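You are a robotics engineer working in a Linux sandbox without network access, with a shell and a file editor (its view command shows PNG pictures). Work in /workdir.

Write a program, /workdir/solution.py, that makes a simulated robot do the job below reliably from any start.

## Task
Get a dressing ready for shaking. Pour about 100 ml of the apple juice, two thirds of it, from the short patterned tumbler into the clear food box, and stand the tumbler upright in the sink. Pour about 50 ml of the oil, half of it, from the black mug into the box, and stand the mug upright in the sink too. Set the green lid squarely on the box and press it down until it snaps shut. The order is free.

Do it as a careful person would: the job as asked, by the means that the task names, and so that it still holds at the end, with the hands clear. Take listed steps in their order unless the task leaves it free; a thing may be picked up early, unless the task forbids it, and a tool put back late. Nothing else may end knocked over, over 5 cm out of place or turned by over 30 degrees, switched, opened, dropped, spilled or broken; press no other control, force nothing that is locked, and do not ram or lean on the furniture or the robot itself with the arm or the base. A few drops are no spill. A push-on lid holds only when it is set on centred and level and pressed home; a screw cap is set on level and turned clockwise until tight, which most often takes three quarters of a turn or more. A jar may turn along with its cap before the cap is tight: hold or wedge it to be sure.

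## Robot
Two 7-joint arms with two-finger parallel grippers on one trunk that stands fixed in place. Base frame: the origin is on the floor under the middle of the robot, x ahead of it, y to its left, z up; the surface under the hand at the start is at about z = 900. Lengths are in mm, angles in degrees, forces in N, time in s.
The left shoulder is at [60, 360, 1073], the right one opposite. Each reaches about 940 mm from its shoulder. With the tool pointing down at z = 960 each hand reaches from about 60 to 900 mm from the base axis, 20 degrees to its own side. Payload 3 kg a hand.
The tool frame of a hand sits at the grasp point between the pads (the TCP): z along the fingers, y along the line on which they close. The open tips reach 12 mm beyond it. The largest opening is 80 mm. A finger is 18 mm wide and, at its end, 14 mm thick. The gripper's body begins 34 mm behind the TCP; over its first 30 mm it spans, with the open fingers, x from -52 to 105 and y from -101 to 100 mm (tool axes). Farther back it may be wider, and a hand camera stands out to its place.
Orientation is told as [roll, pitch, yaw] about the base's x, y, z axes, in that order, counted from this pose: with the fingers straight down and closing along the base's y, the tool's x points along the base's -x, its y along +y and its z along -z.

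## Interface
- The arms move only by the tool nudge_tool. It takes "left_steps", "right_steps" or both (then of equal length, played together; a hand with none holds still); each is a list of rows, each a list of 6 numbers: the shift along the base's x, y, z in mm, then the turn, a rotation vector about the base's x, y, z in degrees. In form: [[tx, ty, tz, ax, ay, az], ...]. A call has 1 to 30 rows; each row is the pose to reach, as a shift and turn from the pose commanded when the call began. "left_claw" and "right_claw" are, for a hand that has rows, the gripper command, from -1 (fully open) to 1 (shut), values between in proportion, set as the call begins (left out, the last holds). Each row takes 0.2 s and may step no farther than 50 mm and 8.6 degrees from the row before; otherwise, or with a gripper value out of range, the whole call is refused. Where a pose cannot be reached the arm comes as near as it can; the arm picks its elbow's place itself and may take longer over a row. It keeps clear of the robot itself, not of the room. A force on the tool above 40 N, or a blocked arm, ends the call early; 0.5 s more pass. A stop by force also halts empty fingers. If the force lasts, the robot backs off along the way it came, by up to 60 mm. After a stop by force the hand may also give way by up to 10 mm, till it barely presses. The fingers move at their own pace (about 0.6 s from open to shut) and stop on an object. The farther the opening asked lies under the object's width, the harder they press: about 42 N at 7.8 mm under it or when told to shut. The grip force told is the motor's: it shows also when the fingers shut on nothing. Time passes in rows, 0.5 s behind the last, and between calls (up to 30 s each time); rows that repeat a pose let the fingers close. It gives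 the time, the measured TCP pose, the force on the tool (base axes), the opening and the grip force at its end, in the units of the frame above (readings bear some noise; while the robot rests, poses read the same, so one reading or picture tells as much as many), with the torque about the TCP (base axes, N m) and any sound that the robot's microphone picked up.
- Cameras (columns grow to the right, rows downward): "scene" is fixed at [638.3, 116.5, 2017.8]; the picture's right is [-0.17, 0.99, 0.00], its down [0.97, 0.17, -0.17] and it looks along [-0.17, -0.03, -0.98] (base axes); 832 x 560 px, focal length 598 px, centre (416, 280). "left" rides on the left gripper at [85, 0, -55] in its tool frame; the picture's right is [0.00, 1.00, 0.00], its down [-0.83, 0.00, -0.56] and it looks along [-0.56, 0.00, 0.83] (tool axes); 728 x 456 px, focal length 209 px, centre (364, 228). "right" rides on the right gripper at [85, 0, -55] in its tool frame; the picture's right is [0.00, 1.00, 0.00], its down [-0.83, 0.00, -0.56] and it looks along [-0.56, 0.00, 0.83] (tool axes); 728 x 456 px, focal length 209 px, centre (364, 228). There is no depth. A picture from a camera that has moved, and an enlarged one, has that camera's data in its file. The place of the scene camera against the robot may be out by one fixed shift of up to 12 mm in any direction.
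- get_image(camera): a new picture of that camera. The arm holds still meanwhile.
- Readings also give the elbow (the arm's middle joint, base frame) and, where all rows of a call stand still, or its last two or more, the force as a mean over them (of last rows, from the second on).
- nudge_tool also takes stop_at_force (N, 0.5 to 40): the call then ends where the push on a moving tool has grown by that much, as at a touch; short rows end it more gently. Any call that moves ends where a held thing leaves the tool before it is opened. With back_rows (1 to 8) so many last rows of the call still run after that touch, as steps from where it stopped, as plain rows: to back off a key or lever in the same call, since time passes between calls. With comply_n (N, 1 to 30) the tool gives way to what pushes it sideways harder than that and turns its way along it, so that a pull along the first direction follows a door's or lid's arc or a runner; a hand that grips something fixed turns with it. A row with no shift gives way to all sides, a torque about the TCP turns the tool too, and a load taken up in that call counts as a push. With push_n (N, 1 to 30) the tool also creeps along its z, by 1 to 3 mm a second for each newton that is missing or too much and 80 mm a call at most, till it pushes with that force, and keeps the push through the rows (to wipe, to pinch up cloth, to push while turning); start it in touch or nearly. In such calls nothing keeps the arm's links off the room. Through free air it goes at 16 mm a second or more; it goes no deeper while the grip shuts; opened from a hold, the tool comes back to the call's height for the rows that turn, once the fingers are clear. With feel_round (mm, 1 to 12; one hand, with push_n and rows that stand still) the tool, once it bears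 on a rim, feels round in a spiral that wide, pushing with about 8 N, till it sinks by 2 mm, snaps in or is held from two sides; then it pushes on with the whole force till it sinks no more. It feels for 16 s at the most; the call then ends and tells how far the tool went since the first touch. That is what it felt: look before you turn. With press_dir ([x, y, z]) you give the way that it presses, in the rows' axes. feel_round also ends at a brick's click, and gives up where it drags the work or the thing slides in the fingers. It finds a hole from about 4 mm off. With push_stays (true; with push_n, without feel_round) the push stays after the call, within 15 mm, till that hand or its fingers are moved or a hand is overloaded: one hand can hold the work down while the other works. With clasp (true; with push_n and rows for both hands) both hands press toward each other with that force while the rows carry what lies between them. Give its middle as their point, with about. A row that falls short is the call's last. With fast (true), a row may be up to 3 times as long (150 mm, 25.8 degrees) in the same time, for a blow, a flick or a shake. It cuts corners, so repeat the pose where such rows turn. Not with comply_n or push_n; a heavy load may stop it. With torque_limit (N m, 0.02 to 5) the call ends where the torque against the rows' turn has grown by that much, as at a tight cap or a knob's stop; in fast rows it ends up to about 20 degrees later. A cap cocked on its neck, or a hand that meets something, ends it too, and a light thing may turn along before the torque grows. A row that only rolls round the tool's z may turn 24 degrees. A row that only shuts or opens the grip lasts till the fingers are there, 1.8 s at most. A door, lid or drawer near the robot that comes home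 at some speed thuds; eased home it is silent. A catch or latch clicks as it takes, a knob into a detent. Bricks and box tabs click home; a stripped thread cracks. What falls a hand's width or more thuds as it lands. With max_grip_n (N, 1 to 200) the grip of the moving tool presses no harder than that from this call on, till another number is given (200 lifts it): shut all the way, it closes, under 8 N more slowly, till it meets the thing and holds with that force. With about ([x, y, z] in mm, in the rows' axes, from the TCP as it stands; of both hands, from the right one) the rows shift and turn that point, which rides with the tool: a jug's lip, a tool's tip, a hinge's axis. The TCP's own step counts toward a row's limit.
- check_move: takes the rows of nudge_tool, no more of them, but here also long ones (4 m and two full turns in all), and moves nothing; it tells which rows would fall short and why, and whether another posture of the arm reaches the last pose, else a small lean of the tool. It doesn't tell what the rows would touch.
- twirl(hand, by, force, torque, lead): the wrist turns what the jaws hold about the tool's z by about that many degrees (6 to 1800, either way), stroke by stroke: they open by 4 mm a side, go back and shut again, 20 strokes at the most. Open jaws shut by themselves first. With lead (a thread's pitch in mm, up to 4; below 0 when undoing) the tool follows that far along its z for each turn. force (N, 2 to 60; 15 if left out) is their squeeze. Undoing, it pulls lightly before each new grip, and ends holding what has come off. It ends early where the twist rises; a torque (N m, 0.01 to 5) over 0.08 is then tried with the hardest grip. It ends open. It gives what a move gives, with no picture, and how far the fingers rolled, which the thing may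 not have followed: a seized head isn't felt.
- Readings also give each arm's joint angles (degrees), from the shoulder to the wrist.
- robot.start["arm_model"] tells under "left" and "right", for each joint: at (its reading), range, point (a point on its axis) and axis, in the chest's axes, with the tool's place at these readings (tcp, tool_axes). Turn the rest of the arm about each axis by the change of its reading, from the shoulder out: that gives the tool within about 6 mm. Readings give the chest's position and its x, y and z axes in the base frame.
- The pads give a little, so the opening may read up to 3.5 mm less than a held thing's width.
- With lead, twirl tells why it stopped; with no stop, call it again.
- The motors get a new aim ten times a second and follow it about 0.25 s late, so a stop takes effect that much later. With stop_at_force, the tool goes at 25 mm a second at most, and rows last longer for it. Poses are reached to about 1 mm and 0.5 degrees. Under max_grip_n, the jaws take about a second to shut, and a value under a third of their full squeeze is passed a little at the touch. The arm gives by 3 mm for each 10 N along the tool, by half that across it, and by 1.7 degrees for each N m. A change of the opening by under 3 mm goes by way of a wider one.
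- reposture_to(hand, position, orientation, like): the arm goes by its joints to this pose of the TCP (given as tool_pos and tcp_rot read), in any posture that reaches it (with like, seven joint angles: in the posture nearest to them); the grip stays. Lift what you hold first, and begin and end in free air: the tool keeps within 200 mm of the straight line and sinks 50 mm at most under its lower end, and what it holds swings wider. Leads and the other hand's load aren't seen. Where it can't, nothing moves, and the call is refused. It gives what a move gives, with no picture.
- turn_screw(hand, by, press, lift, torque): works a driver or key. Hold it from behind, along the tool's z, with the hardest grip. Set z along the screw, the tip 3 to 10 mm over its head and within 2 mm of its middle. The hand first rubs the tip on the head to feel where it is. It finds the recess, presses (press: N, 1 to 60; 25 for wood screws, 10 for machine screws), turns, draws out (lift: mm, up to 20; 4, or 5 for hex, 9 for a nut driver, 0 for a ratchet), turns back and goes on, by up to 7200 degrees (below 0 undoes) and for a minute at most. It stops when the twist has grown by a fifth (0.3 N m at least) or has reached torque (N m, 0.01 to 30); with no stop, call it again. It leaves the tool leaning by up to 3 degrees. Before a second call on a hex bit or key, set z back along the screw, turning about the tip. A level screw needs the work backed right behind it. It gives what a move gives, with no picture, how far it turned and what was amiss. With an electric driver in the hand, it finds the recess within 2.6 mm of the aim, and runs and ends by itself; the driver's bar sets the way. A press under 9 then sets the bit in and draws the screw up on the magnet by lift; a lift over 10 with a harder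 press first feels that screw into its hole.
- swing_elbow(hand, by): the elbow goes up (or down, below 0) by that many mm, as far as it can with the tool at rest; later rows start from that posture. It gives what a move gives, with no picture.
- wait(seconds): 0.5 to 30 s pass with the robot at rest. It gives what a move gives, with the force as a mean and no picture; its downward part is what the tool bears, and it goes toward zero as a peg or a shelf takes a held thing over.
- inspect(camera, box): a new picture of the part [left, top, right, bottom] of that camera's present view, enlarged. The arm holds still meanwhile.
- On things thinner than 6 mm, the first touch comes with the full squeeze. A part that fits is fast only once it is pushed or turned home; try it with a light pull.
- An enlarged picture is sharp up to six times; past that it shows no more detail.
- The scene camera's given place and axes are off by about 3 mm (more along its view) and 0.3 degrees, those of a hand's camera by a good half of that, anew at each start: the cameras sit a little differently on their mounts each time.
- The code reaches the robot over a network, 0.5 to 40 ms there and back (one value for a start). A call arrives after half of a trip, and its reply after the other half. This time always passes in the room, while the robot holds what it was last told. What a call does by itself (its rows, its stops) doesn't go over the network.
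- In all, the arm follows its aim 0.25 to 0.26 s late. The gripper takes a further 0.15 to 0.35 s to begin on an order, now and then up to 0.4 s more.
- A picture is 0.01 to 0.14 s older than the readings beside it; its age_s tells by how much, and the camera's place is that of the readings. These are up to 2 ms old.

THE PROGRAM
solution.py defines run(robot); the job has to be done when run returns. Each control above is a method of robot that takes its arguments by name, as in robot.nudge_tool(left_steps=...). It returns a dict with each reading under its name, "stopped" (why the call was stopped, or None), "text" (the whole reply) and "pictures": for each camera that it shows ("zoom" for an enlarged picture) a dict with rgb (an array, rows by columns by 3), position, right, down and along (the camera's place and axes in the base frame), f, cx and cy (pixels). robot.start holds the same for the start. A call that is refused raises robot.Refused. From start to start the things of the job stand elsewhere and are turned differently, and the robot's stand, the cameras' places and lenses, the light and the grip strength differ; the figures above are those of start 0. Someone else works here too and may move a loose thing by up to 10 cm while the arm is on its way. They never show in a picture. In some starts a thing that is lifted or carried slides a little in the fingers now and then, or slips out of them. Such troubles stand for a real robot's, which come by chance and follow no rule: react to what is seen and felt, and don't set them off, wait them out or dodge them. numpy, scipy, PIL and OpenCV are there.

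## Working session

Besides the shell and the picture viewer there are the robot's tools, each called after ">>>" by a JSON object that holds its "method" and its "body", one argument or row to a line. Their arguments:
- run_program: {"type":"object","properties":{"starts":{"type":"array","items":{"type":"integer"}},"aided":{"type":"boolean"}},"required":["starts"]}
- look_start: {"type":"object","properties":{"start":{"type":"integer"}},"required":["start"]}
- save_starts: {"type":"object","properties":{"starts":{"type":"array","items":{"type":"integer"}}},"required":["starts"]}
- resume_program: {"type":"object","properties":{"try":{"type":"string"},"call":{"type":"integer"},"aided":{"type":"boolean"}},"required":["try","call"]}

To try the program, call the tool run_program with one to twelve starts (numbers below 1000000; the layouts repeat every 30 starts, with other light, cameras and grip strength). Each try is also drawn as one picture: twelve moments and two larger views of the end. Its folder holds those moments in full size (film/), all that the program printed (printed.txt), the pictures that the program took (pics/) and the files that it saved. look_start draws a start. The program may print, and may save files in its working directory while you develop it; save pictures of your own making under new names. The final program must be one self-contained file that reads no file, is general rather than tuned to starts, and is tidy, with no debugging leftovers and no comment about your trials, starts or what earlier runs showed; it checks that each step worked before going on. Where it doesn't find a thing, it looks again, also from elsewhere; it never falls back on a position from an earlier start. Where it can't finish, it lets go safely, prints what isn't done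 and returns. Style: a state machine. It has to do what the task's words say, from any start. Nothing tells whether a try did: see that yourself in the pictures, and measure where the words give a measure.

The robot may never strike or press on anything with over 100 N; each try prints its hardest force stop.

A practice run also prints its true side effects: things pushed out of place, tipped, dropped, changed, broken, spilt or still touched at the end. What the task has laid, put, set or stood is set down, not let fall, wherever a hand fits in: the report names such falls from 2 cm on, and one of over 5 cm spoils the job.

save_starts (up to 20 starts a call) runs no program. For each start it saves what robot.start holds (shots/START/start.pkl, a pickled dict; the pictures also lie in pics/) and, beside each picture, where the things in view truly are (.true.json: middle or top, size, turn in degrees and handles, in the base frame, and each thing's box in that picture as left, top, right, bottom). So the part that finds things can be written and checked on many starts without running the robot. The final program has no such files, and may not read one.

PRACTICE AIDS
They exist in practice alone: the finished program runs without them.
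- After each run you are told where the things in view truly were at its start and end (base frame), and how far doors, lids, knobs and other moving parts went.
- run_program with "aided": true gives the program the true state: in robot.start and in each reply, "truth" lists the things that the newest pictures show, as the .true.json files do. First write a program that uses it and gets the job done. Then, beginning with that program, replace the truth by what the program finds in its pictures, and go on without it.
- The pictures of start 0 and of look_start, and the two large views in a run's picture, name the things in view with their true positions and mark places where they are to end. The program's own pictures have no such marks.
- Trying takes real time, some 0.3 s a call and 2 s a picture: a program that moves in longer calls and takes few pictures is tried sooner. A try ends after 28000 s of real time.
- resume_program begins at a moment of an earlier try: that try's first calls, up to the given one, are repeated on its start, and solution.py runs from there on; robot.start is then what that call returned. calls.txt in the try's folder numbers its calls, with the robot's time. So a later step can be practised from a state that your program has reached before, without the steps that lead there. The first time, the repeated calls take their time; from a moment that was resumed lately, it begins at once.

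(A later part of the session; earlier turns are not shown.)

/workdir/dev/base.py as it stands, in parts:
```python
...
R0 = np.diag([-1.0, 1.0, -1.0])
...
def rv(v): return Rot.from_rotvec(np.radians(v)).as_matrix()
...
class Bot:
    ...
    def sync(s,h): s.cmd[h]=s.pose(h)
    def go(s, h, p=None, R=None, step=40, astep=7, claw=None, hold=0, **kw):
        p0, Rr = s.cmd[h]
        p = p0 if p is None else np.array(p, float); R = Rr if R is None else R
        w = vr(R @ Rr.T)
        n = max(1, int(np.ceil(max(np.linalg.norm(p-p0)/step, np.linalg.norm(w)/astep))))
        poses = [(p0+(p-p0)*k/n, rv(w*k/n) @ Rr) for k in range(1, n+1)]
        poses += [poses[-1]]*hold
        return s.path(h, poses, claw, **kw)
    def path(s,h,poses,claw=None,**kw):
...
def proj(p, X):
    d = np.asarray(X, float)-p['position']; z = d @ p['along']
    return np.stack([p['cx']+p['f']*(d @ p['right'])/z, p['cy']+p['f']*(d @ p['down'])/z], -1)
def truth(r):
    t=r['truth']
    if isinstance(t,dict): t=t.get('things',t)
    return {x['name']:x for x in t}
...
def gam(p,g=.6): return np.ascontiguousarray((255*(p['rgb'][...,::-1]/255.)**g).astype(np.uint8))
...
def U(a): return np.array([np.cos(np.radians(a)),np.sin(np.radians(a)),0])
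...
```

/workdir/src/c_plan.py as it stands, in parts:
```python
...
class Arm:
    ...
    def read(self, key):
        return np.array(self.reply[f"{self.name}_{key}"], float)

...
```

```bash
cd /workdir; cat > dev/lid2.py <<'EOF'
np.set_printoptions(precision=1, suppress=True, linewidth=200)
def run(robot):
    import contextlib
    with open('log.txt','w') as f, contextlib.redirect_stdout(f): run2(robot)
def run2(robot):
    b=Bot(robot); h='right'
    S=dict(box=np.array([466,-68,0.]),yaw=18.)
    def st(tag,name=None):
        r=robot.get_image(camera='right'); T=truth(r); t=T['lid']
        if name: pickle.dump(dict(r['pictures']['right'],truth=r['truth']),open(name+'.pkl','wb'))
        if 'food box' in T: S['box'][:2]=T['food box']['centre'][:2]; S['yaw']=(T['food box']['yaw']+72)%180-72
        d=np.array(t['centre'])-S['box']; S['lid']=np.array(t['centre'],float); S['lyaw']=(t['yaw']+72)%180-72
        print('TRUTH',tag,'lid a %.1f v %.1f z %.1f'%(d@U(S['yaw']),d@U(S['yaw']+90),d[2]),'yaw',t['yaw'],'tilt',t['tilt'],t['foot_top_z'],'box',T.get('food box',{}).get('centre'),T.get('food box',{}).get('yaw'),T.get('food box',{}).get('tilt'),'w',b.last['right_grip_width'],b.last['right_tool_pos'],flush=True)
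    for k,(da,dv,dy) in enumerate([(3,3,0),(3,-3,1.5),(4,0,-2),(2,2,2),(5,4,0),(-3,2,0)]):
        u=U(S['yaw']); v=U(S['yaw']+90); R=rv([0,0,S['yaw']+dy])@rv([-1,0,0])@R0
        b.go(h,S['box']+v*120+[0,0,1030],R); st('before')
        rel=(np.array(b.last['right_tool_pos'])-S['lid'])*[1,1,0]
        p=S['box']+rel+v*dv+u*da
        b.go(h,p+[0,0,1005],R); b.go(h,p+[0,0,970],R,step=2,stop_at_force=1.5)
        print('TOUCH',da,dv,dy,b.last['right_tool_pos'])
        b.go(h,claw=.4,hold=3); b.go(h,b.cmd[h][0]+[0,0,40]); st('released',f'{k}_rel')
        b.go(h,S['lid']*[1,1,0]+[0,0,1000],claw=1,hold=3); b.go(h,S['lid']*[1,1,0]+[0,0,965],step=2,stop_at_force=1.5)
        print('CENTRE',b.last['right_tool_pos'],b.last['right_wrist_force'])
        rows=[]; n=30
        for i in range(1,n+1):
            a=i/n*3*2*np.pi; r=min(6,2+6*i/n)*min(1,(n-i)/3)
            rows.append([r*np.cos(a),r*np.sin(a),0,0,0,0])
        r=robot.nudge_tool(right_steps=rows,push_n=3); b.last=r; b.sync(h)
        print('RUB',r['right_tool_pos'],r['right_wrist_force'],[l for l in r['text'].split('\n') if not l.startswith(('left_','right_','chest','time'))])
        b.go(h,b.cmd[h][0]+[0,0,40],step=10); st('rubbed',f'{k}_rub')
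        v=U(S['lyaw']+90); g=S['lid']*[1,1,0]+v*42; R=rv([0,0,S['lyaw']])@rv([-1,0,0])@R0
        b.go(h,g+[0,0,1005],R,claw=.45,hold=2); b.go(h,g+[0,0,965],step=2,stop_at_force=1.5); print('REPICK',b.last['right_tool_pos'])
        b.go(h,b.cmd[h][0]-[0,0,1]); b.go(h,claw=1,hold=4); b.go(h,b.cmd[h][0]*[1,1,0]+[0,0,1010],step=4,stop_at_force=5); st('lifted')
        if b.last['stopped'] or b.last['right_grip_width']<5: break
EOF
cat dev/base.py dev/lid2.py > solution.py; grep -n "^def " solution.py
```

```text
4:def rpy2R(rpy): return Rot.from_euler('xyz', rpy, degrees=True).as_matrix() @ R0
5:def R2rpy(R): return Rot.from_matrix(R @ R0).as_euler('xyz', degrees=True)
6:def rv(v): return Rot.from_rotvec(np.radians(v)).as_matrix()
7:def vr(R): return np.degrees(Rot.from_matrix(R).as_rotvec())
43:def proj(p, X):
46:def truth(r):
50:def zoom_at(b, cam, X, half, name):
55:def show(b,h,tag):
58:def tr(b,cam,names):
63:def circ(c,r,z,n=90):
65:def draw(im,p,X,col=(0,255,0),s=1):
68:def gam(p,g=.6): return np.ascontiguousarray((255*(p['rgb'][...,::-1]/255.)**g).astype(np.uint8))
69:def ortho(p,c,z,half,res,g=.6):
73:def grid(im,half,res,st=50):
77:def U(a): return np.array([np.cos(np.radians(a)),np.sin(np.radians(a)),0])
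78:def grasp(phi,s,beta,roll,r,z):
82:def run(robot):
85:def run2(robot):
```

>>> {"method": "resume_program", "body": {
  "try": "018_start16",
  "call": 64,
  "aided": true
}}

```text
start 16: the program ran to its end; ended at 144 s after 18 calls; force stops 0; side effects: none; picture: runs/021_start16/film.png
truly, at the start (base frame, mm): patterned tumbler middle [702.0, 109.0, 946.0], turned -78.0 degrees; food box middle [466.0, -68.0, 930.0], turned 18.0 degrees; sink bowl top [671.0, 458.0, 750.0], turned -90.0 degrees; mug middle [378.0, 322.0, 941.0], turned 171.0 degrees; beer bottle middle [626.0, 174.0, 1004.0], turned -90.0 degrees; table fork middle [499.0, 212.0, 907.0], turned -17.0 degrees; tall glass middle [760.0, 175.0, 964.0], turned -82.0 degrees; dish brush middle [539.0, 125.0, 922.0], turned -24.0 degrees; lid middle [440.0, -271.0, 913.0], turned -90.0 degrees; soap pump middle [918.0, 227.0, 1056.0], slid to -0.0 (shut 0.0, open 11.0); mixer tap spout middle [879.0, 578.0, 1170.0], turned to 24.0 degrees (shut 0.0, open 60.0); pump collar middle [922.0, 230.0, 973.0], turned -86.0 degrees
truly, at the end (base frame, mm): patterned tumbler middle [595.0, 393.0, 796.0], turned 143.0 degrees; food box middle [469.0, -69.0, 930.0], turned 18.0 degrees; sink bowl top [671.0, 458.0, 750.0], turned -90.0 degrees; mug middle [613.0, 559.0, 791.0], turned 73.0 degrees; lid middle [463.0, -50.0, 964.0], turned -162.0 degrees; dish brush middle [540.0, 128.0, 922.0], turned -24.0 degrees; table fork middle [499.0, 212.0, 907.0], turned -17.0 degrees; beer bottle middle [626.0, 174.0, 1004.0], turned -90.0 degrees; dish drainer middle [748.0, -127.0, 950.0], turned -90.0 degrees; tall glass middle [760.0, 175.0, 964.0], turned -82.0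 degrees; sink plug middle [415.0, 680.0, 913.0], turned -90.0 degrees
truly, parts that move: soap pump slides from 0 (shut) to 11 (open) mm: -0 at the start, -0 to -0 on the way, -0 at the end; mixer tap spout turns from 0 (shut) to 60 (open) degrees: 24 at the start, 24 to 24 on the way, 24 at the end
```

```bash
cd /workdir; cat runs/021_start16/log.txt
```

```text
TRUTH before lid a -1.9 v 78.4 z 1015.0 yaw -162.0 tilt 1 [1005.0, 1024.0] box [466.0, -68.0, 930.0] 18.0 0 w 11.1 [428.0, 47.6, 1031.7]
STOP stopped in row 12 (right hand): the force on the tool changed by as much as was asked; the
TOUCH 3 3 0 [456.2, -22.2, 987.0]
TRUTH released lid a 2.8 v 5.4 z 968.0 yaw -162.0 tilt 11 [948.0, 989.0] box [466.0, -68.0, 930.0] 18.0 0 w 23.9 [453.3, -20.8, 1027.9]
STOP stopped in row 9 (right hand): the force on the tool changed by as much as was asked; the 
CENTRE [467.0, -60.7, 985.7] [0.1, 0.2, 1.3]
RUB [467.6, -61.2, 984.3] [-0.2, -0.4, 3.9] ["right joints allow a turn about the tool's z of: [90.0, -220.0]"]
TRUTH rubbed lid a -0.1 v 9.5 z 965.0 yaw -161.0 tilt 10 [948.0, 982.0] box [469.0, -69.0, 930.0] 18.0 0 w 0.1 [466.5, -61.6, 1024.1]
STOP stopped in row 15 (right hand): the force on the tool changed by as much as was asked; the
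REPICK [451.2, -20.4, 978.8]
TRUTH lifted lid a 0.2 v 19.9 z 964.0 yaw -162.0 tilt 13 [945.0, 983.0] box [469.0, -69.0, 930.0] 18.0 0 w 0.2 [451.9, -18.9, 1010.8]
```

```bash
cd /workdir; cat > dev/lid2.py <<'EOF'
np.set_printoptions(precision=1, suppress=True, linewidth=200)
def run(robot):
    import contextlib
    with open('log.txt','w') as f, contextlib.redirect_stdout(f): run2(robot)
def run2(robot):
    b=Bot(robot); h='right'
    S=dict(box=np.array([466,-68,0.]),yaw=18.)
    def st(tag,name=None):
        r=robot.get_image(camera='right'); T=truth(r); t=T['lid']
        if name: pickle.dump(dict(r['pictures']['right'],truth=r['truth'],reply=b.last),open(name+'.pkl','wb'))
        if 'food box' in T: S['box'][:2]=T['food box']['centre'][:2]; S['yaw']=(T['food box']['yaw']+72)%180-72
        d=np.array(t['centre'])-S['box']; S['lid']=np.array(t['centre'],float); S['lyaw']=(t['yaw']+72)%180-72
        print('TRUTH',tag,'lid a %.1f v %.1f z %.1f'%(d@U(S['yaw']),d@U(S['yaw']+90),d[2]),'yaw',t['yaw'],'tilt',t['tilt'],t['foot_top_z'],'box',T.get('food box',{}).get('centre'),T.get('food box',{}).get('yaw'),T.get('food box',{}).get('tilt'),'w',b.last['right_grip_width'],b.last['right_tool_pos'],flush=True)
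    for k,(da,dv,dy) in enumerate([(0,0,0),(2,2,0),(-2,2,1.5),(2,-2,-1.5),(-2,-2,0),(0,0,3),(3,0,0),(0,-3,0),(-3,3,-2)]):
        u=U(S['yaw']); v=U(S['yaw']+90); R=rv([0,0,S['yaw']+dy])@rv([-1,0,0])@R0
        b.go(h,S['box']+v*120+[0,0,1030],R); st('before',f'{k}_before')
        rel=(np.array(b.last['right_tool_pos'])-S['lid'])
        seat=S['box']+rel+[0,0,963]+v*dv+u*da
        out=u-v; piv=S['box']+u*75-v*39+[0,0,961]
        def pose(t,o,z=0):
            Q=rv(t*(v*3.5+u*6.5)); return piv+Q@(seat-piv)+out*o+[0,0,z],Q@R
        b.go(h,*pose(1,4,20)); b.go(h,*pose(1,4),step=3,stop_at_force=2); st('low',f'{k}_low')
        r=b.path(h,[pose(1,o) for o in (2,0,-1.5)]+[pose(t,-1.5-1.5*(1-t)) for t in (.85,.7,.55,.4,.25,.1,0)]+[pose(0,-2.3)],stop_at_force=4); st('level',f'{k}_level'); print(r['right_wrist_force'])
        b.go(h,b.cmd[h][0]-[0,0,12],step=1.5,stop_at_force=2)
        print('TOUCH',da,dv,dy,b.last['right_tool_pos'][2]-rel[2]); st('down')
        b.go(h,b.cmd[h][0]*[1,1,0]+[0,0,1010],step=4,stop_at_force=5)
        if b.last['stopped'] or b.last['right_grip_width']<5: break
EOF
cat dev/base.py dev/lid2.py > solution.py
```

```text
(no output)
```

>>> {"method": "resume_program", "body": {
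  "try": "018_start16",
  "call": 64,
  "aided": true
}}

```text
start 16: the program ran to its end; ended at 206 s after 90 calls; force stops 0; side effects: food box/cap is still touched; picture: runs/022_start16/film.png
truly, at the start (base frame, mm): patterned tumbler middle [702.0, 109.0, 946.0], turned -78.0 degrees; food box middle [466.0, -68.0, 930.0], turned 18.0 degrees; sink bowl top [671.0, 458.0, 750.0], turned -90.0 degrees; mug middle [378.0, 322.0, 941.0], turned 171.0 degrees; beer bottle middle [626.0, 174.0, 1004.0], turned -90.0 degrees; table fork middle [499.0, 212.0, 907.0], turned -17.0 degrees; tall glass middle [760.0, 175.0, 964.0], turned -82.0 degrees; dish brush middle [539.0, 125.0, 922.0], turned -24.0 degrees; lid middle [440.0, -271.0, 913.0], turned -90.0 degrees; soap pump middle [918.0, 227.0, 1056.0], slid to -0.0 (shut 0.0, open 11.0); mixer tap spout middle [879.0, 578.0, 1170.0], turned to 24.0 degrees (shut 0.0, open 60.0); pump collar middle [922.0, 230.0, 973.0], turned -86.0 degrees
truly, at the end (base frame, mm): patterned tumbler middle [595.0, 393.0, 796.0], turned 143.0 degrees; food box middle [442.0, -63.0, 930.0], turned 32.0 degrees; sink bowl top [671.0, 458.0, 750.0], turned -90.0 degrees; mug middle [613.0, 559.0, 791.0], turned 73.0 degrees; lid middle [443.0, -62.0, 990.0], turned -150.0 degrees; dish brush middle [540.0, 128.0, 922.0], turned -24.0 degrees; table fork middle [499.0, 212.0, 907.0], turned -17.0 degrees; beer bottle middle [626.0, 174.0, 1004.0], turned -90.0 degrees; dish drainer middle [748.0, -127.0, 950.0], turned -90.0 degrees; tall glass middle [760.0, 175.0, 964.0], turned -82.0 degrees; sink plug middle [415.0, 680.0, 913.0], turned -90.0 degrees
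truly, parts that move: soap pump slides from 0 (shut) to 11 (open) mm: -0 at the start, -0 to -0 on the way, -0 at the end; mixer tap spout turns from 0 (shut) to 60 (open) degrees: 24 at the start, 24 to 24 on the way, 24 at the end
```

```bash
cd /workdir; cat runs/022_start16/log.txt | cut -c1-200
```

```text
TRUTH before lid a -1.9 v 78.4 z 1015.0 yaw -162.0 tilt 1 [1005.0, 1024.0] box [466.0, -68.0, 930.0] 18.0 0 w 11.1 [428.0, 47.6, 1031.7]
TRUTH low lid a 4.8 v -4.7 z 972.0 yaw -162.0 tilt 7 [954.0, 990.0] box [466.0, -68.0, 930.0] 18.0 0 w 11.1 [462.0, -30.8, 994.0]
TRUTH level lid a 0.0 v 0.0 z 963.0 yaw -162.0 tilt 1 [954.0, 972.0] box [463.0, -66.0, 930.0] 19.0 0 w 11.1 [451.3, -24.3, 980.0]
[-0.4, 0.1, 0.1]
STOP stopped in row 4 (right hand): the force on the tool changed by as much as was asked; the 
TOUCH 0 0 0 961.3
TRUTH down lid a 0.0 v 0.0 z 961.0 yaw -162.0 tilt 0 [952.0, 970.0] box [463.0, -66.0, 930.0] 18.0 0 w 11.1 [451.9, -24.5, 978.0]
TRUTH before lid a 0.0 v 77.8 z 1013.0 yaw -162.0 tilt 1 [1003.0, 1022.0] box [464.0, -67.0, 930.0] 18.0 0 w 11.1 [428.6, 48.7, 1029.9]
TRUTH low lid a 5.7 v -1.9 z 971.0 yaw -162.0 tilt 7 [954.0, 989.0] box [464.0, -67.0, 930.0] 18.0 0 w 11.1 [460.5, -26.6, 992.9]
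STOP stopped in row 10 (right hand): the force on the tool changed by as much as was asked; the
TRUTH level lid a 1.0 v -0.3 z 967.0 yaw -162.0 tilt 3 [954.0, 980.0] box [461.0, -62.0, 930.0] 18.0 0 w 11.1 [451.0, -20.8, 984.1]
[0.3, 0.6, -1.7]
STOP stopped in row 5 (right hand): the force on the tool changed by as much as was asked; the 
TOUCH 2 2 0 962.4999999999999
TRUTH down lid a 0.6 v -1.3 z 963.0 yaw -162.0 tilt 2 [951.0, 975.0] box [461.0, -62.0, 930.0] 18.0 0 w 11.1 [450.6, -20.9, 979.4]
TRUTH before lid a -1.2 v 77.2 z 1012.0 yaw -161.0 tilt 2 [1000.0, 1025.0] box [461.0, -63.0, 930.0] 18.0 0 w 11.1 [424.2, 51.7, 1028.7]
TRUTH low lid a 2.2 v -2.8 z 973.0 yaw -160.0 tilt 7 [952.0, 993.0] box [461.0, -63.0, 930.0] 18.0 0 w 11.0 [453.8, -25.5, 993.4]
TRUTH level lid a 0.3 v 0.9 z 965.0 yaw -161.0 tilt 3 [952.0, 979.0] box [455.0, -60.0, 930.0] 19.0 0 w 11.1 [443.5, -18.0, 981.0]
[0.6, -0.3, 2.0]
STOP stopped in row 3 (right hand): the force on the tool changed by as much as was asked; the 
TOUCH -2 2 1.5 962.5999999999999
TRUTH down lid a 0.0 v 0.0 z 964.0 yaw -161.0 tilt 3 [950.0, 978.0] box [455.0, -60.0, 930.0] 19.0 0 w 11.1 [443.2, -18.9, 979.3]
TRUTH before lid a -2.7 v 78.1 z 1013.0 yaw -162.0 tilt 3 [999.0, 1027.0] box [455.0, -61.0, 930.0] 19.0 0 w 11.1 [416.1, 53.9, 1028.8]
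STOP stopped in row 7 (right hand): the force on the tool changed by as much as was asked; the 
TRUTH low lid a 7.8 v -8.0 z 974.0 yaw -162.0 tilt 8 [953.0, 995.0] box [455.0, -61.0, 930.0] 19.0 0 w 11.1 [456.3, -25.5, 994.5]
STOP stopped in row 9 (right hand): the force on the tool changed by as much as was asked; the 
TRUTH level lid a 3.1 v 1.9 z 970.0 yaw -163.0 tilt 1 [960.0, 979.0] box [452.0, -64.0, 930.0] 25.0 0 w 11.1 [443.5, -19.7, 986.5]
[-0.2, -0.3, 0.9]
STOP stopped in row 2 (right hand): the force on the tool changed by as much as was asked; the 
TOUCH 2 -2 -1.5 970.7
TRUTH down lid a 3.6 v 0.5 z 970.0 yaw -163.0 tilt 1 [960.0, 979.0] box [452.0, -64.0, 930.0] 25.0 0 w 11.1 [444.0, -20.3, 986.5]
TRUTH before lid a -0.3 v 77.4 z 1011.0 yaw -155.0 tilt 2 [1000.0, 1023.0] box [452.0, -64.0, 930.0] 25.0 0 w 11.1 [402.7, 46.1, 1026.5]
TRUTH low lid a 3.7 v -6.2 z 971.0 yaw -155.0 tilt 5 [955.0, 987.0] box [452.0, -64.0, 930.0] 25.0 0 w 11.1 [443.1, -29.7, 991.1]
STOP stopped in row 9 (right hand): the force on the tool changed by as much as was asked; the 
TRUTH level lid a 0.5 v -1.3 z 967.0 yaw -155.0 tilt 2 [956.0, 978.0] box [448.0, -63.0, 930.0] 25.0 0 w 11.1 [432.5, -24.0, 984.7]
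[0.4, -0.2, -0.9]
STOP stopped in row 5 (right hand): the force on the tool changed by as much as was asked; the 
TOUCH -2 -2 0 963.8
TRUTH down lid a -0.4 v -0.9 z 962.0 yaw -155.0 tilt 1 [952.0, 973.0] box [449.0, -64.0, 930.0] 25.0 0 w 11.1 [433.1, -24.9, 979.3]
TRUTH before lid a -2.1 v 76.0 z 1014.0 yaw -152.0 tilt 2 [1002.0, 1027.0] box [449.0, -64.0, 930.0] 25.0 0 w 11.1 [396.8, 42.9, 1030.7]
TRUTH low lid a 3.7 v -6.2 z 973.0 yaw -152.0 tilt 5 [959.0, 987.0] box [449.0, -64.0, 930.0] 25.0 0 w 11.1 [438.6, -30.3, 994.1]
STOP stopped in row 9 (right hand): the force on the tool changed by as much as was asked; the 
TRUTH level lid a -0.5 v -0.9 z 968.0 yaw -152.0 tilt 1 [958.0, 979.0] box [446.0, -63.0, 930.0] 28.0 0 w 11.1 [428.0, -25.2, 986.6]
[-0.5, 0.3, 1.0]
STOP stopped in row 2 (right hand): the force on the tool changed by as much as was asked; the 
TOUCH 0 0 3 969.9
TRUTH down lid a -0.5 v -0.9 z 969.0 yaw -152.0 tilt 1 [958.0, 979.0] box [446.0, -63.0, 930.0] 28.0 0 w 11.1 [427.9, -25.3, 986.6]
TRUTH before lid a -3.4 v 78.8 z 1016.0 yaw -152.0 tilt 2 [1004.0, 1028.0] box [446.0, -63.0, 930.0] 28.0 0 w 11.1 [387.3, 43.9, 1032.0]
TRUTH low lid a 8.4 v -5.6 z 971.0 yaw -152.0 tilt 5 [957.0, 986.0] box [446.0, -63.0, 930.0] 28.0 0 w 11.1 [438.6, -26.3, 992.0]
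STOP stopped in row 9 (right hand): the force on the tool changed by as much as was asked; the 
TRUTH level lid a 2.2 v -0.1 z 968.0 yaw -151.0 tilt 2 [956.0, 980.0] box [444.0, -61.0, 930.0] 29.0 0 w 11.1 [427.4, -21.8, 984.9]
[-1.0, -0.3, -0.4]
STOP stopped in row 3 (right hand): the force on the tool changed by as much as was asked; the 
TOUCH 3 0 0 967.9
TRUTH down lid a 0.9 v -0.5 z 967.0 yaw -151.0 tilt 2 [956.0, 978.0] box [444.0, -61.0, 930.0] 29.0 0 w 11.1 [426.9, -22.6, 983.9]
TRUTH before lid a -0.3 v 77.9 z 1013.0 yaw -151.0 tilt 2 [1002.0, 1025.0] box [444.0, -61.0, 930.0] 29.0 0 w 11.0 [386.7, 45.4, 1029.0]
STOP stopped in row 7 (right hand): the force on the tool changed by as much as was asked; the 
TRUTH low lid a 3.7 v -7.8 z 973.0 yaw -151.0 tilt 6 [954.0, 991.0] box [444.0, -61.0, 930.0] 29.0 0 w 11.1 [434.0, -28.2, 992.9]
STOP stopped in row 7 (right hand): the force on the tool changed by as much as was asked; the 
TRUTH level lid a 1.7 v -1.1 z 970.0 yaw -151.0 tilt 3 [958.0, 983.0] box [442.0, -62.0, 930.0] 32.0 0 w 11.1 [426.2, -24.2, 988.9]
[-0.3, -0.1, 0.4]
STOP stopped in row 4 (right hand): the force on the tool changed by as much as was asked; the 
TOUCH 0 -3 0 972.5
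TRUTH down lid a 2.5 v -1.6 z 971.0 yaw -151.0 tilt 2 [959.0, 982.0] box [442.0, -62.0, 930.0] 32.0 0 w 11.1 [426.6, -24.1, 988.5]
TRUTH before lid a -3.6 v 75.4 z 1013.0 yaw -150.0 tilt 2 [1002.0, 1024.0] box [442.0, -62.0, 930.0] 32.0 0 w 11.1 [378.8, 38.6, 1028.6]
STOP stopped in row 5 (right hand): the force on the tool changed by as much as was asked; the 
TRUTH low lid a 0.6 v -2.8 z 984.0 yaw -150.0 tilt 5 [968.0, 1000.0] box [442.0, -62.0, 930.0] 32.0 0 w 11.1 [425.9, -26.5, 1004.0]
STOP stopped in row 2 (right hand): the force on the tool changed by as much as was asked; the 
TRUTH level lid a 0.3 v -1.4 z 979.0 yaw -150.0 tilt 4 [965.0, 993.0] box [442.0, -62.0, 930.0] 32.0 0 w 11.1 [424.3, -25.5, 999.0]
[0.1, -0.7, -1.4]
STOP stopped in row 7 (right hand): the force on the tool changed by as much as was asked; the 
TOUCH -3 3 -2 976.5000000000001
TRUTH down lid a 0.0 v 0.0 z 973.0 yaw -150.0 tilt 3 [960.0, 985.0] box [442.0, -63.0, 930.0] 32.0 0 w 11.1 [423.2, -25.6, 992.1]
```

```bash
cd /workdir; cat > dev/lid2.py <<'EOF'
np.set_printoptions(precision=1, suppress=True, linewidth=200)
def run(robot):
    import contextlib
    with open('log.txt','w') as f, contextlib.redirect_stdout(f): run2(robot)
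def run2(robot):
    b=Bot(robot); h='right'
    S=dict(box=np.array([466,-68,0.]),yaw=18.)
    def st(tag,name=None):
        r=robot.get_image(camera='right'); T=truth(r); t=T['lid']
        if name: pickle.dump(dict(r['pictures']['right'],truth=r['truth'],reply=b.last),open(name+'.pkl','wb'))
        if 'food box' in T: S['box'][:2]=T['food box']['centre'][:2]; S['yaw']=(T['food box']['yaw']+72)%180-72
        d=np.array(t['centre'])-S['box']; S['lid']=np.array(t['centre'],float); S['lyaw']=(t['yaw']+72)%180-72
        print('TRUTH',tag,'lid a %.1f v %.1f z %.1f'%(d@U(S['yaw']),d@U(S['yaw']+90),d[2]),'yaw',S['lyaw'],'tilt',t['tilt'],t['foot_top_z'],'box',S['box'][:2],S['yaw'],'w',b.last['right_grip_width'],b.last['right_tool_pos'],flush=True)
    for k,(da,dv,dy) in enumerate([(4,4,0),(2,6,2),(6,2,-2),(2,2,0),(6,6,3),(4,4,-3),(1,4,0),(4,1,0)]):
        u=U(S['yaw']); v=U(S['yaw']+90); R=rv([0,0,S['yaw']+dy])@rv([-1,0,0])@R0
        b.go(h,S['box']+v*120+[0,0,1030],R); st('before')
        rel=(np.array(b.last['right_tool_pos'])-S['lid'])*[1,1,0]
        p=S['box']+rel+v*dv+u*da
        b.go(h,p+[0,0,1000],R); b.go(h,p+[0,0,970],R,step=2,stop_at_force=1.2)
        print('TOUCH',da,dv,dy,b.last['right_tool_pos'])
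        b.go(h,claw=.4,hold=3); b.go(h,b.cmd[h][0]+[0,0,40]); st('released',f'{k}_rel')
        d=(u+v)/2**.5; corner=S['box']+u*(85-26)+v*(49-26)+d*26
        Rp=rv([0,0,S['yaw']+45])@R0
        b.go(h,corner+d*30+[0,0,1010],Rp,claw=1); b.go(h,corner+d*30+[0,0,968],step=10,stop_at_force=3)
        b.go(h,corner+d*(9-3)+[0,0,968],step=2,stop_at_force=5); st('pushing')
        b.go(h,corner+d*20+[0,0,968],step=5)
        b.go(h,b.cmd[h][0]+[0,0,50],step=25); st('pushed',f'{k}_push')
        v=U(S['lyaw']+90); g=S['lid']*[1,1,0]+v*42; R=rv([0,0,S['lyaw']])@rv([-1,0,0])@R0
        b.go(h,g+[0,0,1005],R,claw=.45,hold=2); b.go(h,g+[0,0,965],step=2,stop_at_force=1.2); print('REPICK',b.last['right_tool_pos'])
        b.go(h,b.cmd[h][0]-[0,0,.5]); b.go(h,claw=1,hold=4); b.go(h,b.cmd[h][0]*[1,1,0]+[0,0,1010],step=4,stop_at_force=5); st('lifted')
        if b.last['stopped'] or b.last['right_grip_width']<5: break
EOF
cat dev/base.py dev/lid2.py > solution.py
```

```text
(no output)
```

>>> {"method": "resume_program", "body": {
  "try": "018_start16",
  "call": 64,
  "aided": true
}}

```text
start 16: the program ran to its end; ended at 142 s after 20 calls; force stops 0; side effects: none; picture: runs/023_start16/film.png
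truly, at the start (base frame, mm): patterned tumbler middle [702.0, 109.0, 946.0], turned -78.0 degrees; food box middle [466.0, -68.0, 930.0], turned 18.0 degrees; sink bowl top [671.0, 458.0, 750.0], turned -90.0 degrees; mug middle [378.0, 322.0, 941.0], turned 171.0 degrees; beer bottle middle [626.0, 174.0, 1004.0], turned -90.0 degrees; table fork middle [499.0, 212.0, 907.0], turned -17.0 degrees; tall glass middle [760.0, 175.0, 964.0], turned -82.0 degrees; dish brush middle [539.0, 125.0, 922.0], turned -24.0 degrees; lid middle [440.0, -271.0, 913.0], turned -90.0 degrees; soap pump middle [918.0, 227.0, 1056.0], slid to -0.0 (shut 0.0, open 11.0); mixer tap spout middle [879.0, 578.0, 1170.0], turned to 24.0 degrees (shut 0.0, open 60.0); pump collar middle [922.0, 230.0, 973.0], turned -86.0 degrees
truly, at the end (base frame, mm): patterned tumbler middle [595.0, 393.0, 796.0], turned 143.0 degrees; food box middle [466.0, -68.0, 930.0], turned 19.0 degrees; sink bowl top [671.0, 458.0, 750.0], turned -90.0 degrees; mug middle [613.0, 559.0, 791.0], turned 73.0 degrees; lid middle [465.0, -54.0, 967.0], turned -163.0 degrees; dish brush middle [540.0, 128.0, 922.0], turned -24.0 degrees; table fork middle [499.0, 212.0, 907.0], turned -17.0 degrees; beer bottle middle [626.0, 174.0, 1004.0], turned -90.0 degrees; dish drainer middle [748.0, -127.0, 950.0], turned -90.0 degrees; tall glass middle [760.0, 175.0, 964.0], turned -82.0 degrees; sink plug middle [415.0, 680.0, 913.0], turned -90.0 degrees
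truly, parts that move: soap pump slides from 0 (shut) to 11 (open) mm: -0 at the start, -0 to -0 on the way, -0 at the end; mixer tap spout turns from 0 (shut) to 60 (open) degrees: 24 at the start, 24 to 24 on the way, 24 at the end
```

```bash
cd /workdir; cat runs/023_start16/log.txt | grep -v STOP| cut -c1-200
```

```text
TRUTH before lid a -1.9 v 78.4 z 1015.0 yaw 18.0 tilt 1 [1005.0, 1024.0] box [466. -68.] 18.0 w 11.1 [428.0, 47.6, 1031.7]
TOUCH 4 4 0 [457.2, -20.4, 986.8]
TRUTH released lid a 5.0 v 5.7 z 966.0 yaw 18.0 tilt 8 [947.0, 985.0] box [466. -68.] 18.0 w 23.8 [454.3, -19.7, 1028.7]
TRUTH pushing lid a 3.8 v 5.1 z 966.0 yaw 18.0 tilt 8 [948.0, 985.0] box [466. -68.] 18.0 w 0.0 [528.7, 0.7, 969.0]
TRUTH pushed lid a 3.8 v 5.1 z 966.0 yaw 18.0 tilt 8 [948.0, 985.0] box [466. -68.] 18.0 w 0.0 [534.9, 13.4, 1017.5]
REPICK [454.7, -22.5, 981.6]
TRUTH lifted lid a 3.6 v 13.6 z 967.0 yaw 17.0 tilt 12 [946.0, 988.0] box [466. -68.] 19.0 w 0.0 [455.1, -21.5, 1009.4]
```

```bash
cd /workdir; ls runs/023_start16/pics; python3 - <<'EOF'
import cv2,glob,numpy as np
fs=sorted(glob.glob('runs/023_start16/pics/*right.png'))[-5:-1]
ims=[cv2.resize(cv2.imread(f)[150:400,170:560],None,fx=2,fy=2,interpolation=cv2.INTER_CUBIC) for f in fs]
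im=np.vstack([np.hstack(ims[:2]),np.hstack(ims[2:])]); cv2.imwrite('dev/m.png',(255*(im/255.)**.7).astype(np.uint8))
EOF
```

```text
086_right.json
086_right.png
092_right.json
092_right.png
097_right.json
097_right.png
100_right.json
100_right.png
107_right.json
107_right.png
```

View /workdir/dev/m.png

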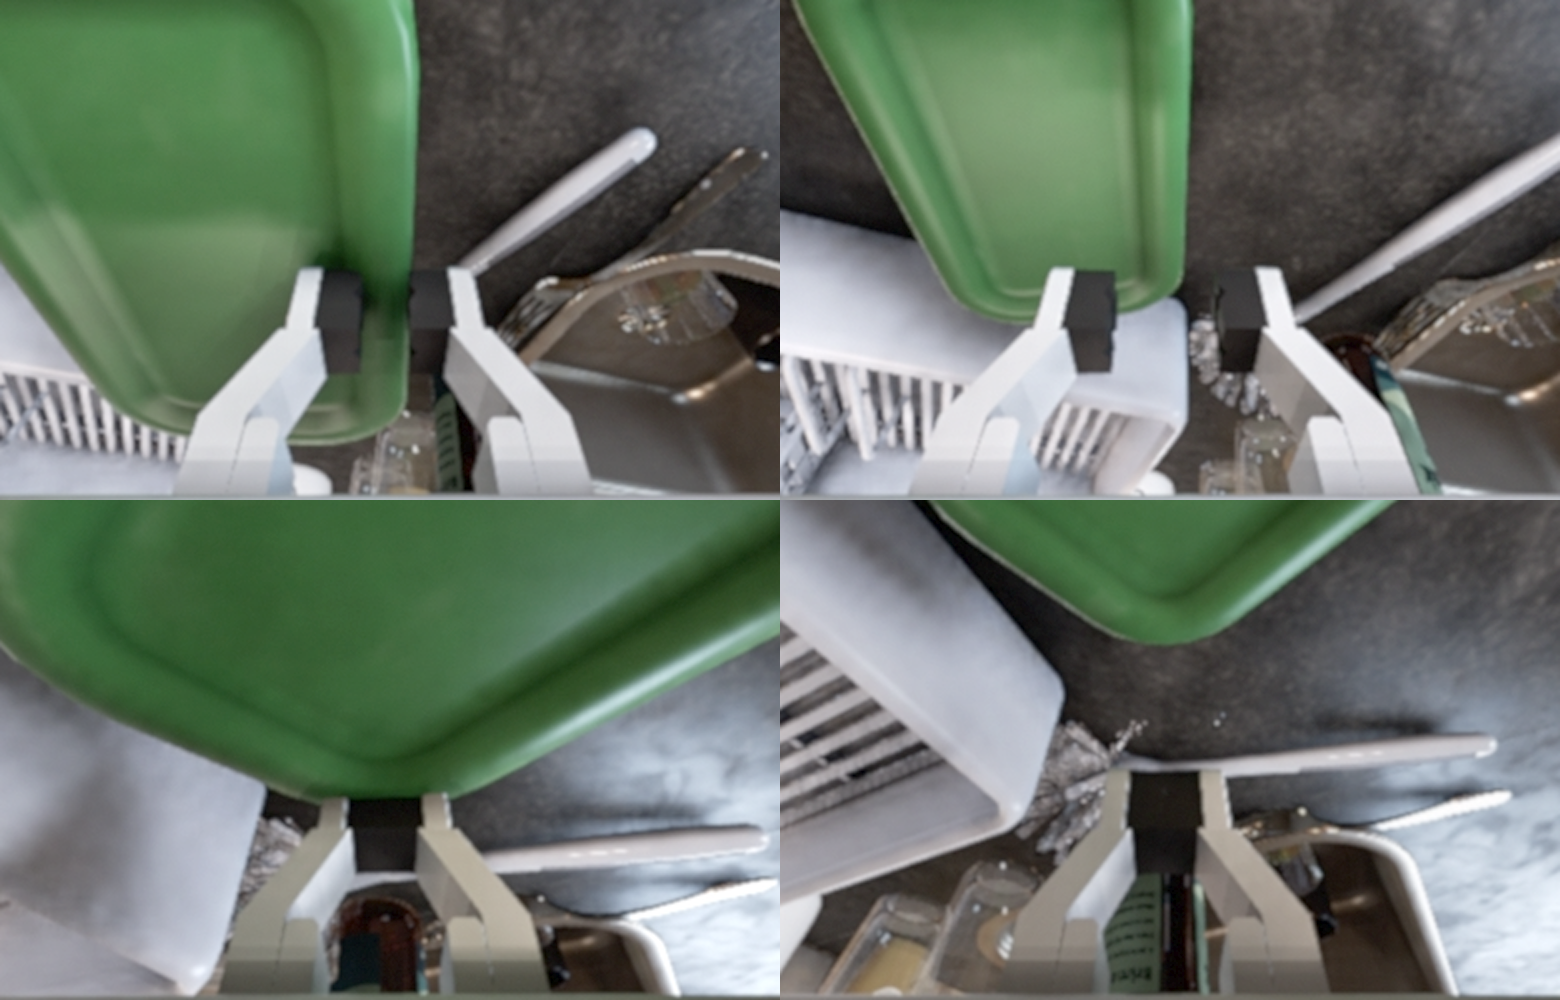

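```bash
cd /workdir; cat > dev/t.py <<'EOF'
import sys; sys.path.insert(0,'dev')
from base import *
ims=[]
def orth(p,c,yaw,z,res=.25,g=.6,hx=105,hy=70):
    a,b=np.meshgrid(np.arange(-hx,hx,res),np.arange(-hy,hy,res))
    X=np.r_[c[:2],z]+a[...,None]*U(yaw)-b[...,None]*U(yaw+90); m=proj(p,X).astype(np.float32)
    im=cv2.remap(gam(p,g),m[...,0]-.5,m[...,1]-.5,cv2.INTER_CUBIC)
    for x in range(-100,101,10):
        for y in range(-60,61,10): cv2.circle(im,(int((x+hx)/res),int((y+hy)/res)),1,(0,0,255),-1)
    return im
for f,n,z in [('runs/018_start16/21_lid_hover.pkl','lid',912),('runs/012_start3/lidA.pkl','lid',912),('runs/012_start3/boxA.pkl','food box',961),('runs/012_start5/boxA.pkl','food box',961)]:
    p=pickle.load(open(f,'rb'))
    T={x['name']:x for x in p['truth']} if 'truth' in p else {x['name']:x for x in pickle.load(open(f.rsplit('/',1)[0]+'/truth.pkl','rb'))[0][f.rsplit('/',1)[1][:-4]]}
    t=T[n]; print(t,p['position'],p['f'])
    ims.append(orth(p,np.array(t['centre']),t['yaw'],z))
cv2.imwrite('dev/m.png',np.vstack([np.hstack(ims[:2]),np.hstack(ims[2:])]))
EOF
python3 dev/t.py
```

```text
{'name': 'lid', 'centre': [440.0, -271.0, 913.0], 'size': [170.0, 98.0, 17.0], 'yaw': -90.0, 'tilt': 3, 'foot_top_z': [900.0, 927.0]} [ 392.3 -357.9 1111.4] 208.9Traceback (most recent call last):
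  File "/workdir/dev/t.py", line 13, in <module>
    T={x['name']:x for x in p['truth']} if 'truth' in p else {x['name']:x for x in pickle.load(open(f.rsplit('/',1)[0]+'/truth.pkl','rb'))[0][f.rsplit('/',1)[1][:-4]]}
                                                                                   ~~~~~~~~~~~~~~~~~~~~~~~~~~~~~~~~~~~~~~~~~~~~~~~~~~~~~~~~~~^^^^^^^^^^^^^^^^^^^^^^^^^
KeyError: 'lidA'
```

View /workdir/dev/m.png

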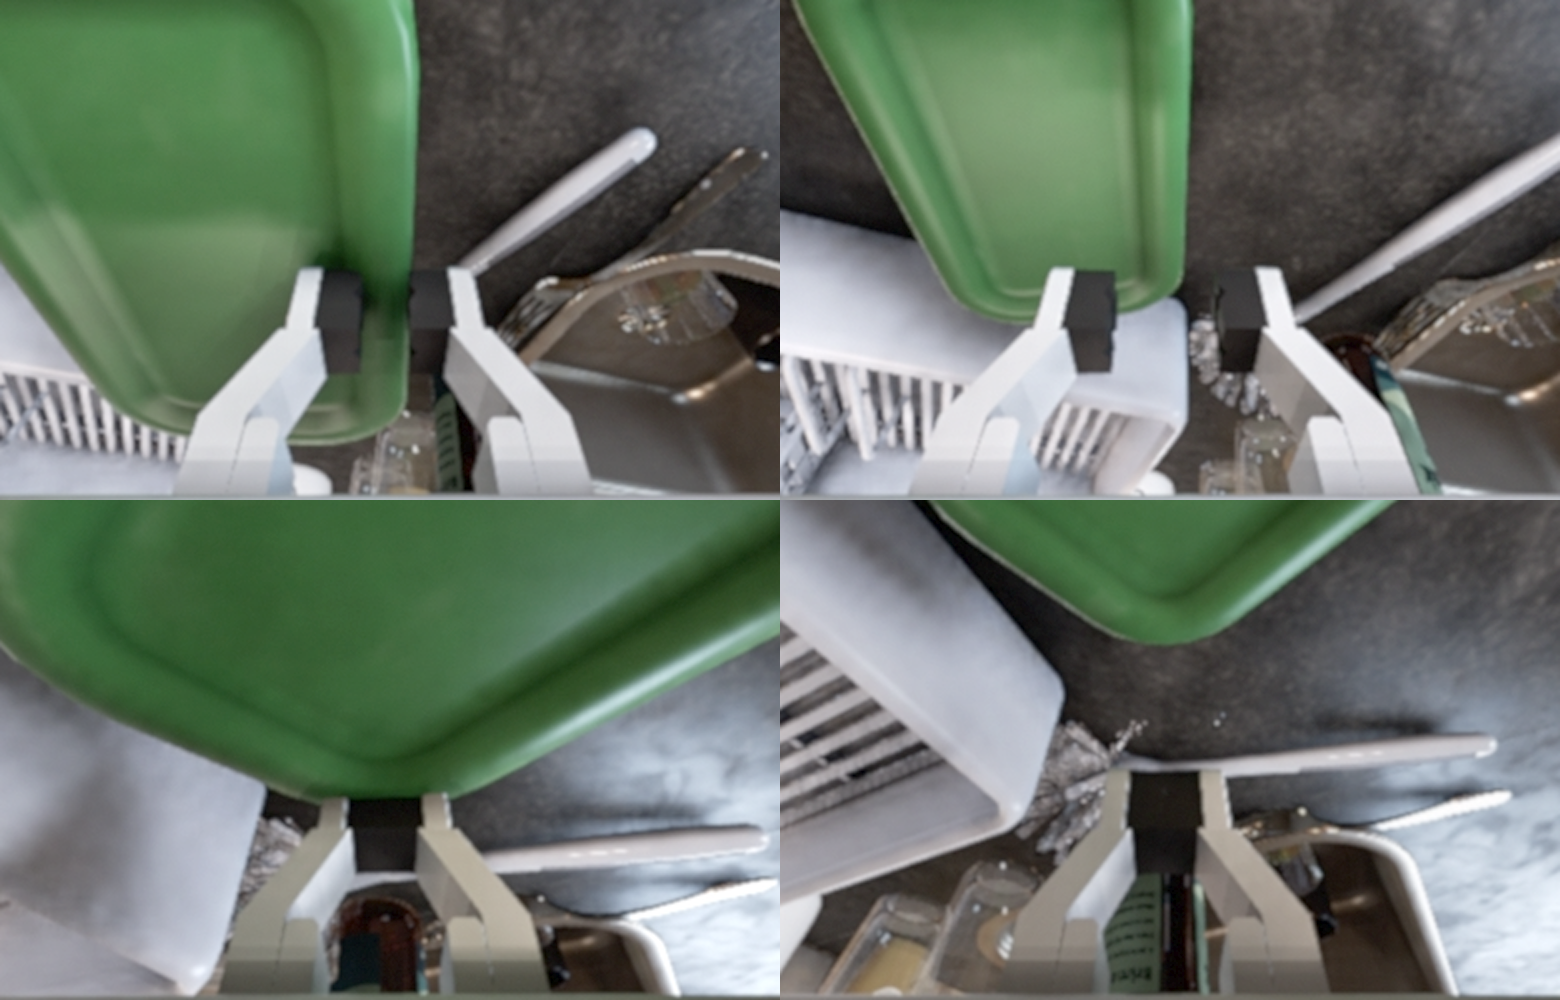

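```bash
cd /workdir; cat >> dev/base.py <<'EOF'
EOF
cat > dev/data.py <<'EOF'
import pickle,glob,os,numpy as np
def load(f):
    p=pickle.load(open(f,'rb'))
    if 'truth' in p: L=p['truth']
    else:
        d,s=pickle.load(open(f.rsplit('/',1)[0]+'/truth.pkl','rb'))
        L=list(s)+[x for v in d.values() for x in v]
    T={}
    for x in L:
        n=x['name']; c=np.array(x.get('centre',x.get('top')),float)
        if n=='tall glass':
            if any(k.startswith(n) and np.linalg.norm(v['c']-c)<10 for k,v in T.items()): continue
            n+=str(len(T))
        T[n]=dict(x,c=c)
    return p,T
EOF
python3 - <<'EOF'
s=open('dev/t.py').read()
a=s.index("    p=pickle.load(open(f,'rb'))"); b=s.index("    t=T[n]")
s=s[:a]+"    p,T=load(f)\n"+s[b:]
open('dev/t.py','w').write(s.replace("from base import *","from base import *\nfrom data import load"))
EOF
python3 dev/t.py
```

```text
{'name': 'lid', 'centre': [440.0, -271.0, 913.0], 'size': [170.0, 98.0, 17.0], 'yaw': -90.0, 'tilt': 3, 'foot_top_z': [900.0, 927.0], 'c': array([ 440., -271.,  913.])} [ 392.3 -357.9 1111.4] 208.9
{'name': 'lid', 'centre': [490.0, -371.0, 913.0], 'size': [170.0, 98.0, 17.0], 'yaw': -90.0, 'tilt': 3, 'foot_top_z': [900.0, 927.0], 'c': array([ 490., -371.,  913.])} [ 467.8 -436.4 1117.7] 427.3
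{'name': 'food box', 'centre': [427.0, -178.0, 930.0], 'size': [162.0, 90.0, 61.0], 'yaw': 38.0, 'tilt': 0, 'foot_top_z': [900.0, 961.0], 'c': array([ 427., -178.,  930.])} [ 390.  -177.  1183.9] 439.1
{'name': 'food box', 'centre': [505.0, -72.0, 930.0], 'size': [162.0, 90.0, 61.0], 'yaw': -150.0, 'tilt': 0, 'foot_top_z': [900.0, 961.0], 'c': array([505., -72., 930.])} [ 469.   -72.2 1186.8] 443.2
```

View /workdir/dev/m.png

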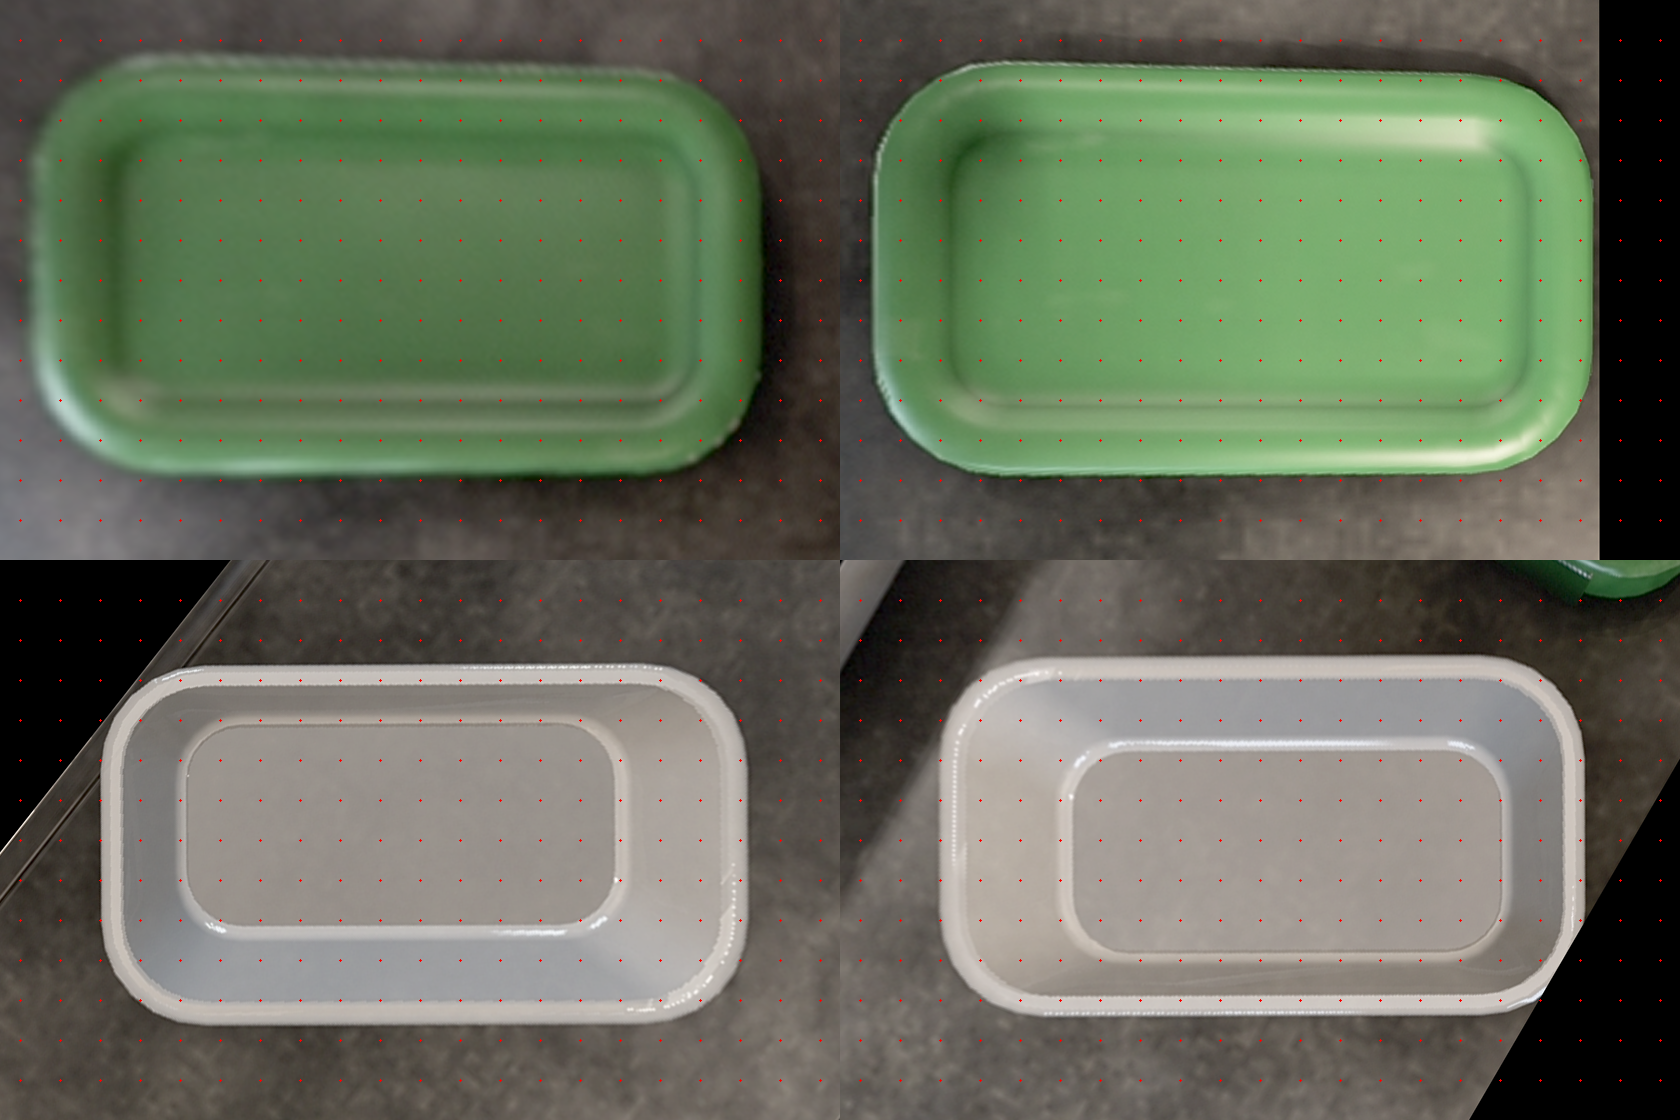

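```bash
cd /workdir; sed -i 's/corner+d\*(9-3)+/corner+d*(-4)+/; s/corner+d\*30/corner+d*22/g; s/corner+d\*20/corner+d*10/' dev/lid2.py; cat dev/base.py dev/lid2.py > solution.py
```

```text
(no output)
```

>>> {"method": "resume_program", "body": {
  "try": "018_start16",
  "call": 64,
  "aided": true
}}

```text
start 16: the program crashed; ended at 233 s after 91 calls; force stops 0; side effects: food box was pushed out of place; picture: runs/024_start16/film.png
truly, at the start (base frame, mm): patterned tumbler middle [702.0, 109.0, 946.0], turned -78.0 degrees; food box middle [466.0, -68.0, 930.0], turned 18.0 degrees; sink bowl top [671.0, 458.0, 750.0], turned -90.0 degrees; mug middle [378.0, 322.0, 941.0], turned 171.0 degrees; beer bottle middle [626.0, 174.0, 1004.0], turned -90.0 degrees; table fork middle [499.0, 212.0, 907.0], turned -17.0 degrees; tall glass middle [760.0, 175.0, 964.0], turned -82.0 degrees; dish brush middle [539.0, 125.0, 922.0], turned -24.0 degrees; lid middle [440.0, -271.0, 913.0], turned -90.0 degrees; soap pump middle [918.0, 227.0, 1056.0], slid to -0.0 (shut 0.0, open 11.0); mixer tap spout middle [879.0, 578.0, 1170.0], turned to 24.0 degrees (shut 0.0, open 60.0); pump collar middle [922.0, 230.0, 973.0], turned -86.0 degrees
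truly, at the end (base frame, mm): patterned tumbler middle [595.0, 393.0, 796.0], turned 143.0 degrees; food box middle [382.0, 239.0, 934.0], turned 21.0 degrees; sink bowl top [671.0, 458.0, 750.0], turned -90.0 degrees; mug middle [613.0, 559.0, 791.0], turned 73.0 degrees; lid middle [380.0, 239.0, 964.0], turned -159.0 degrees; table fork middle [499.0, 213.0, 907.0], turned -17.0 degrees; beer bottle middle [626.0, 174.0, 1004.0], turned -90.0 degrees; dish brush middle [540.0, 128.0, 922.0], turned -24.0 degrees; tall glass middle [760.0, 175.0, 964.0], turned -82.0 degrees; sink plug middle [415.0, 680.0, 913.0], turned -90.0 degrees
truly, parts that move: soap pump slides from 0 (shut) to 11 (open) mm: -0 at the start, -0 to -0 on the way, -0 at the end; mixer tap spout turns from 0 (shut) to 60 (open) degrees: 24 at the start, 24 to 24 on the way, 24 at the end
Traceback (most recent call last):
  File "solution.py", line 84, in run
    with open('log.txt','w') as f, contextlib.redirect_stdout(f): run2(robot)
                                                                  ~~~~^^^^^^^
  File "solution.py", line 105, in run2
    b.go(h,corner+d*(-4)+[0,0,968],step=2,stop_at_force=5); st('pushing')
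    ~~~~^^^^^^^^^^^^^^^^^^^^^^^^^^^^^^^^^^^^^^^^^^^^^^^^^^
  File "solution.py", line 21, in go
    return s.path(h, poses, claw, **kw)
           ~~~~~~^^^^^^^^^^^^^^^^^^^^^^
  File "solution.py", line 28, in path
    s.last = s.r.nudge_tool(**a, **kw)
             ~~~~~~~~~~~~~~^^^^^^^^^^^
Refused: row 1 steps farther than a row can; nothing moved
```

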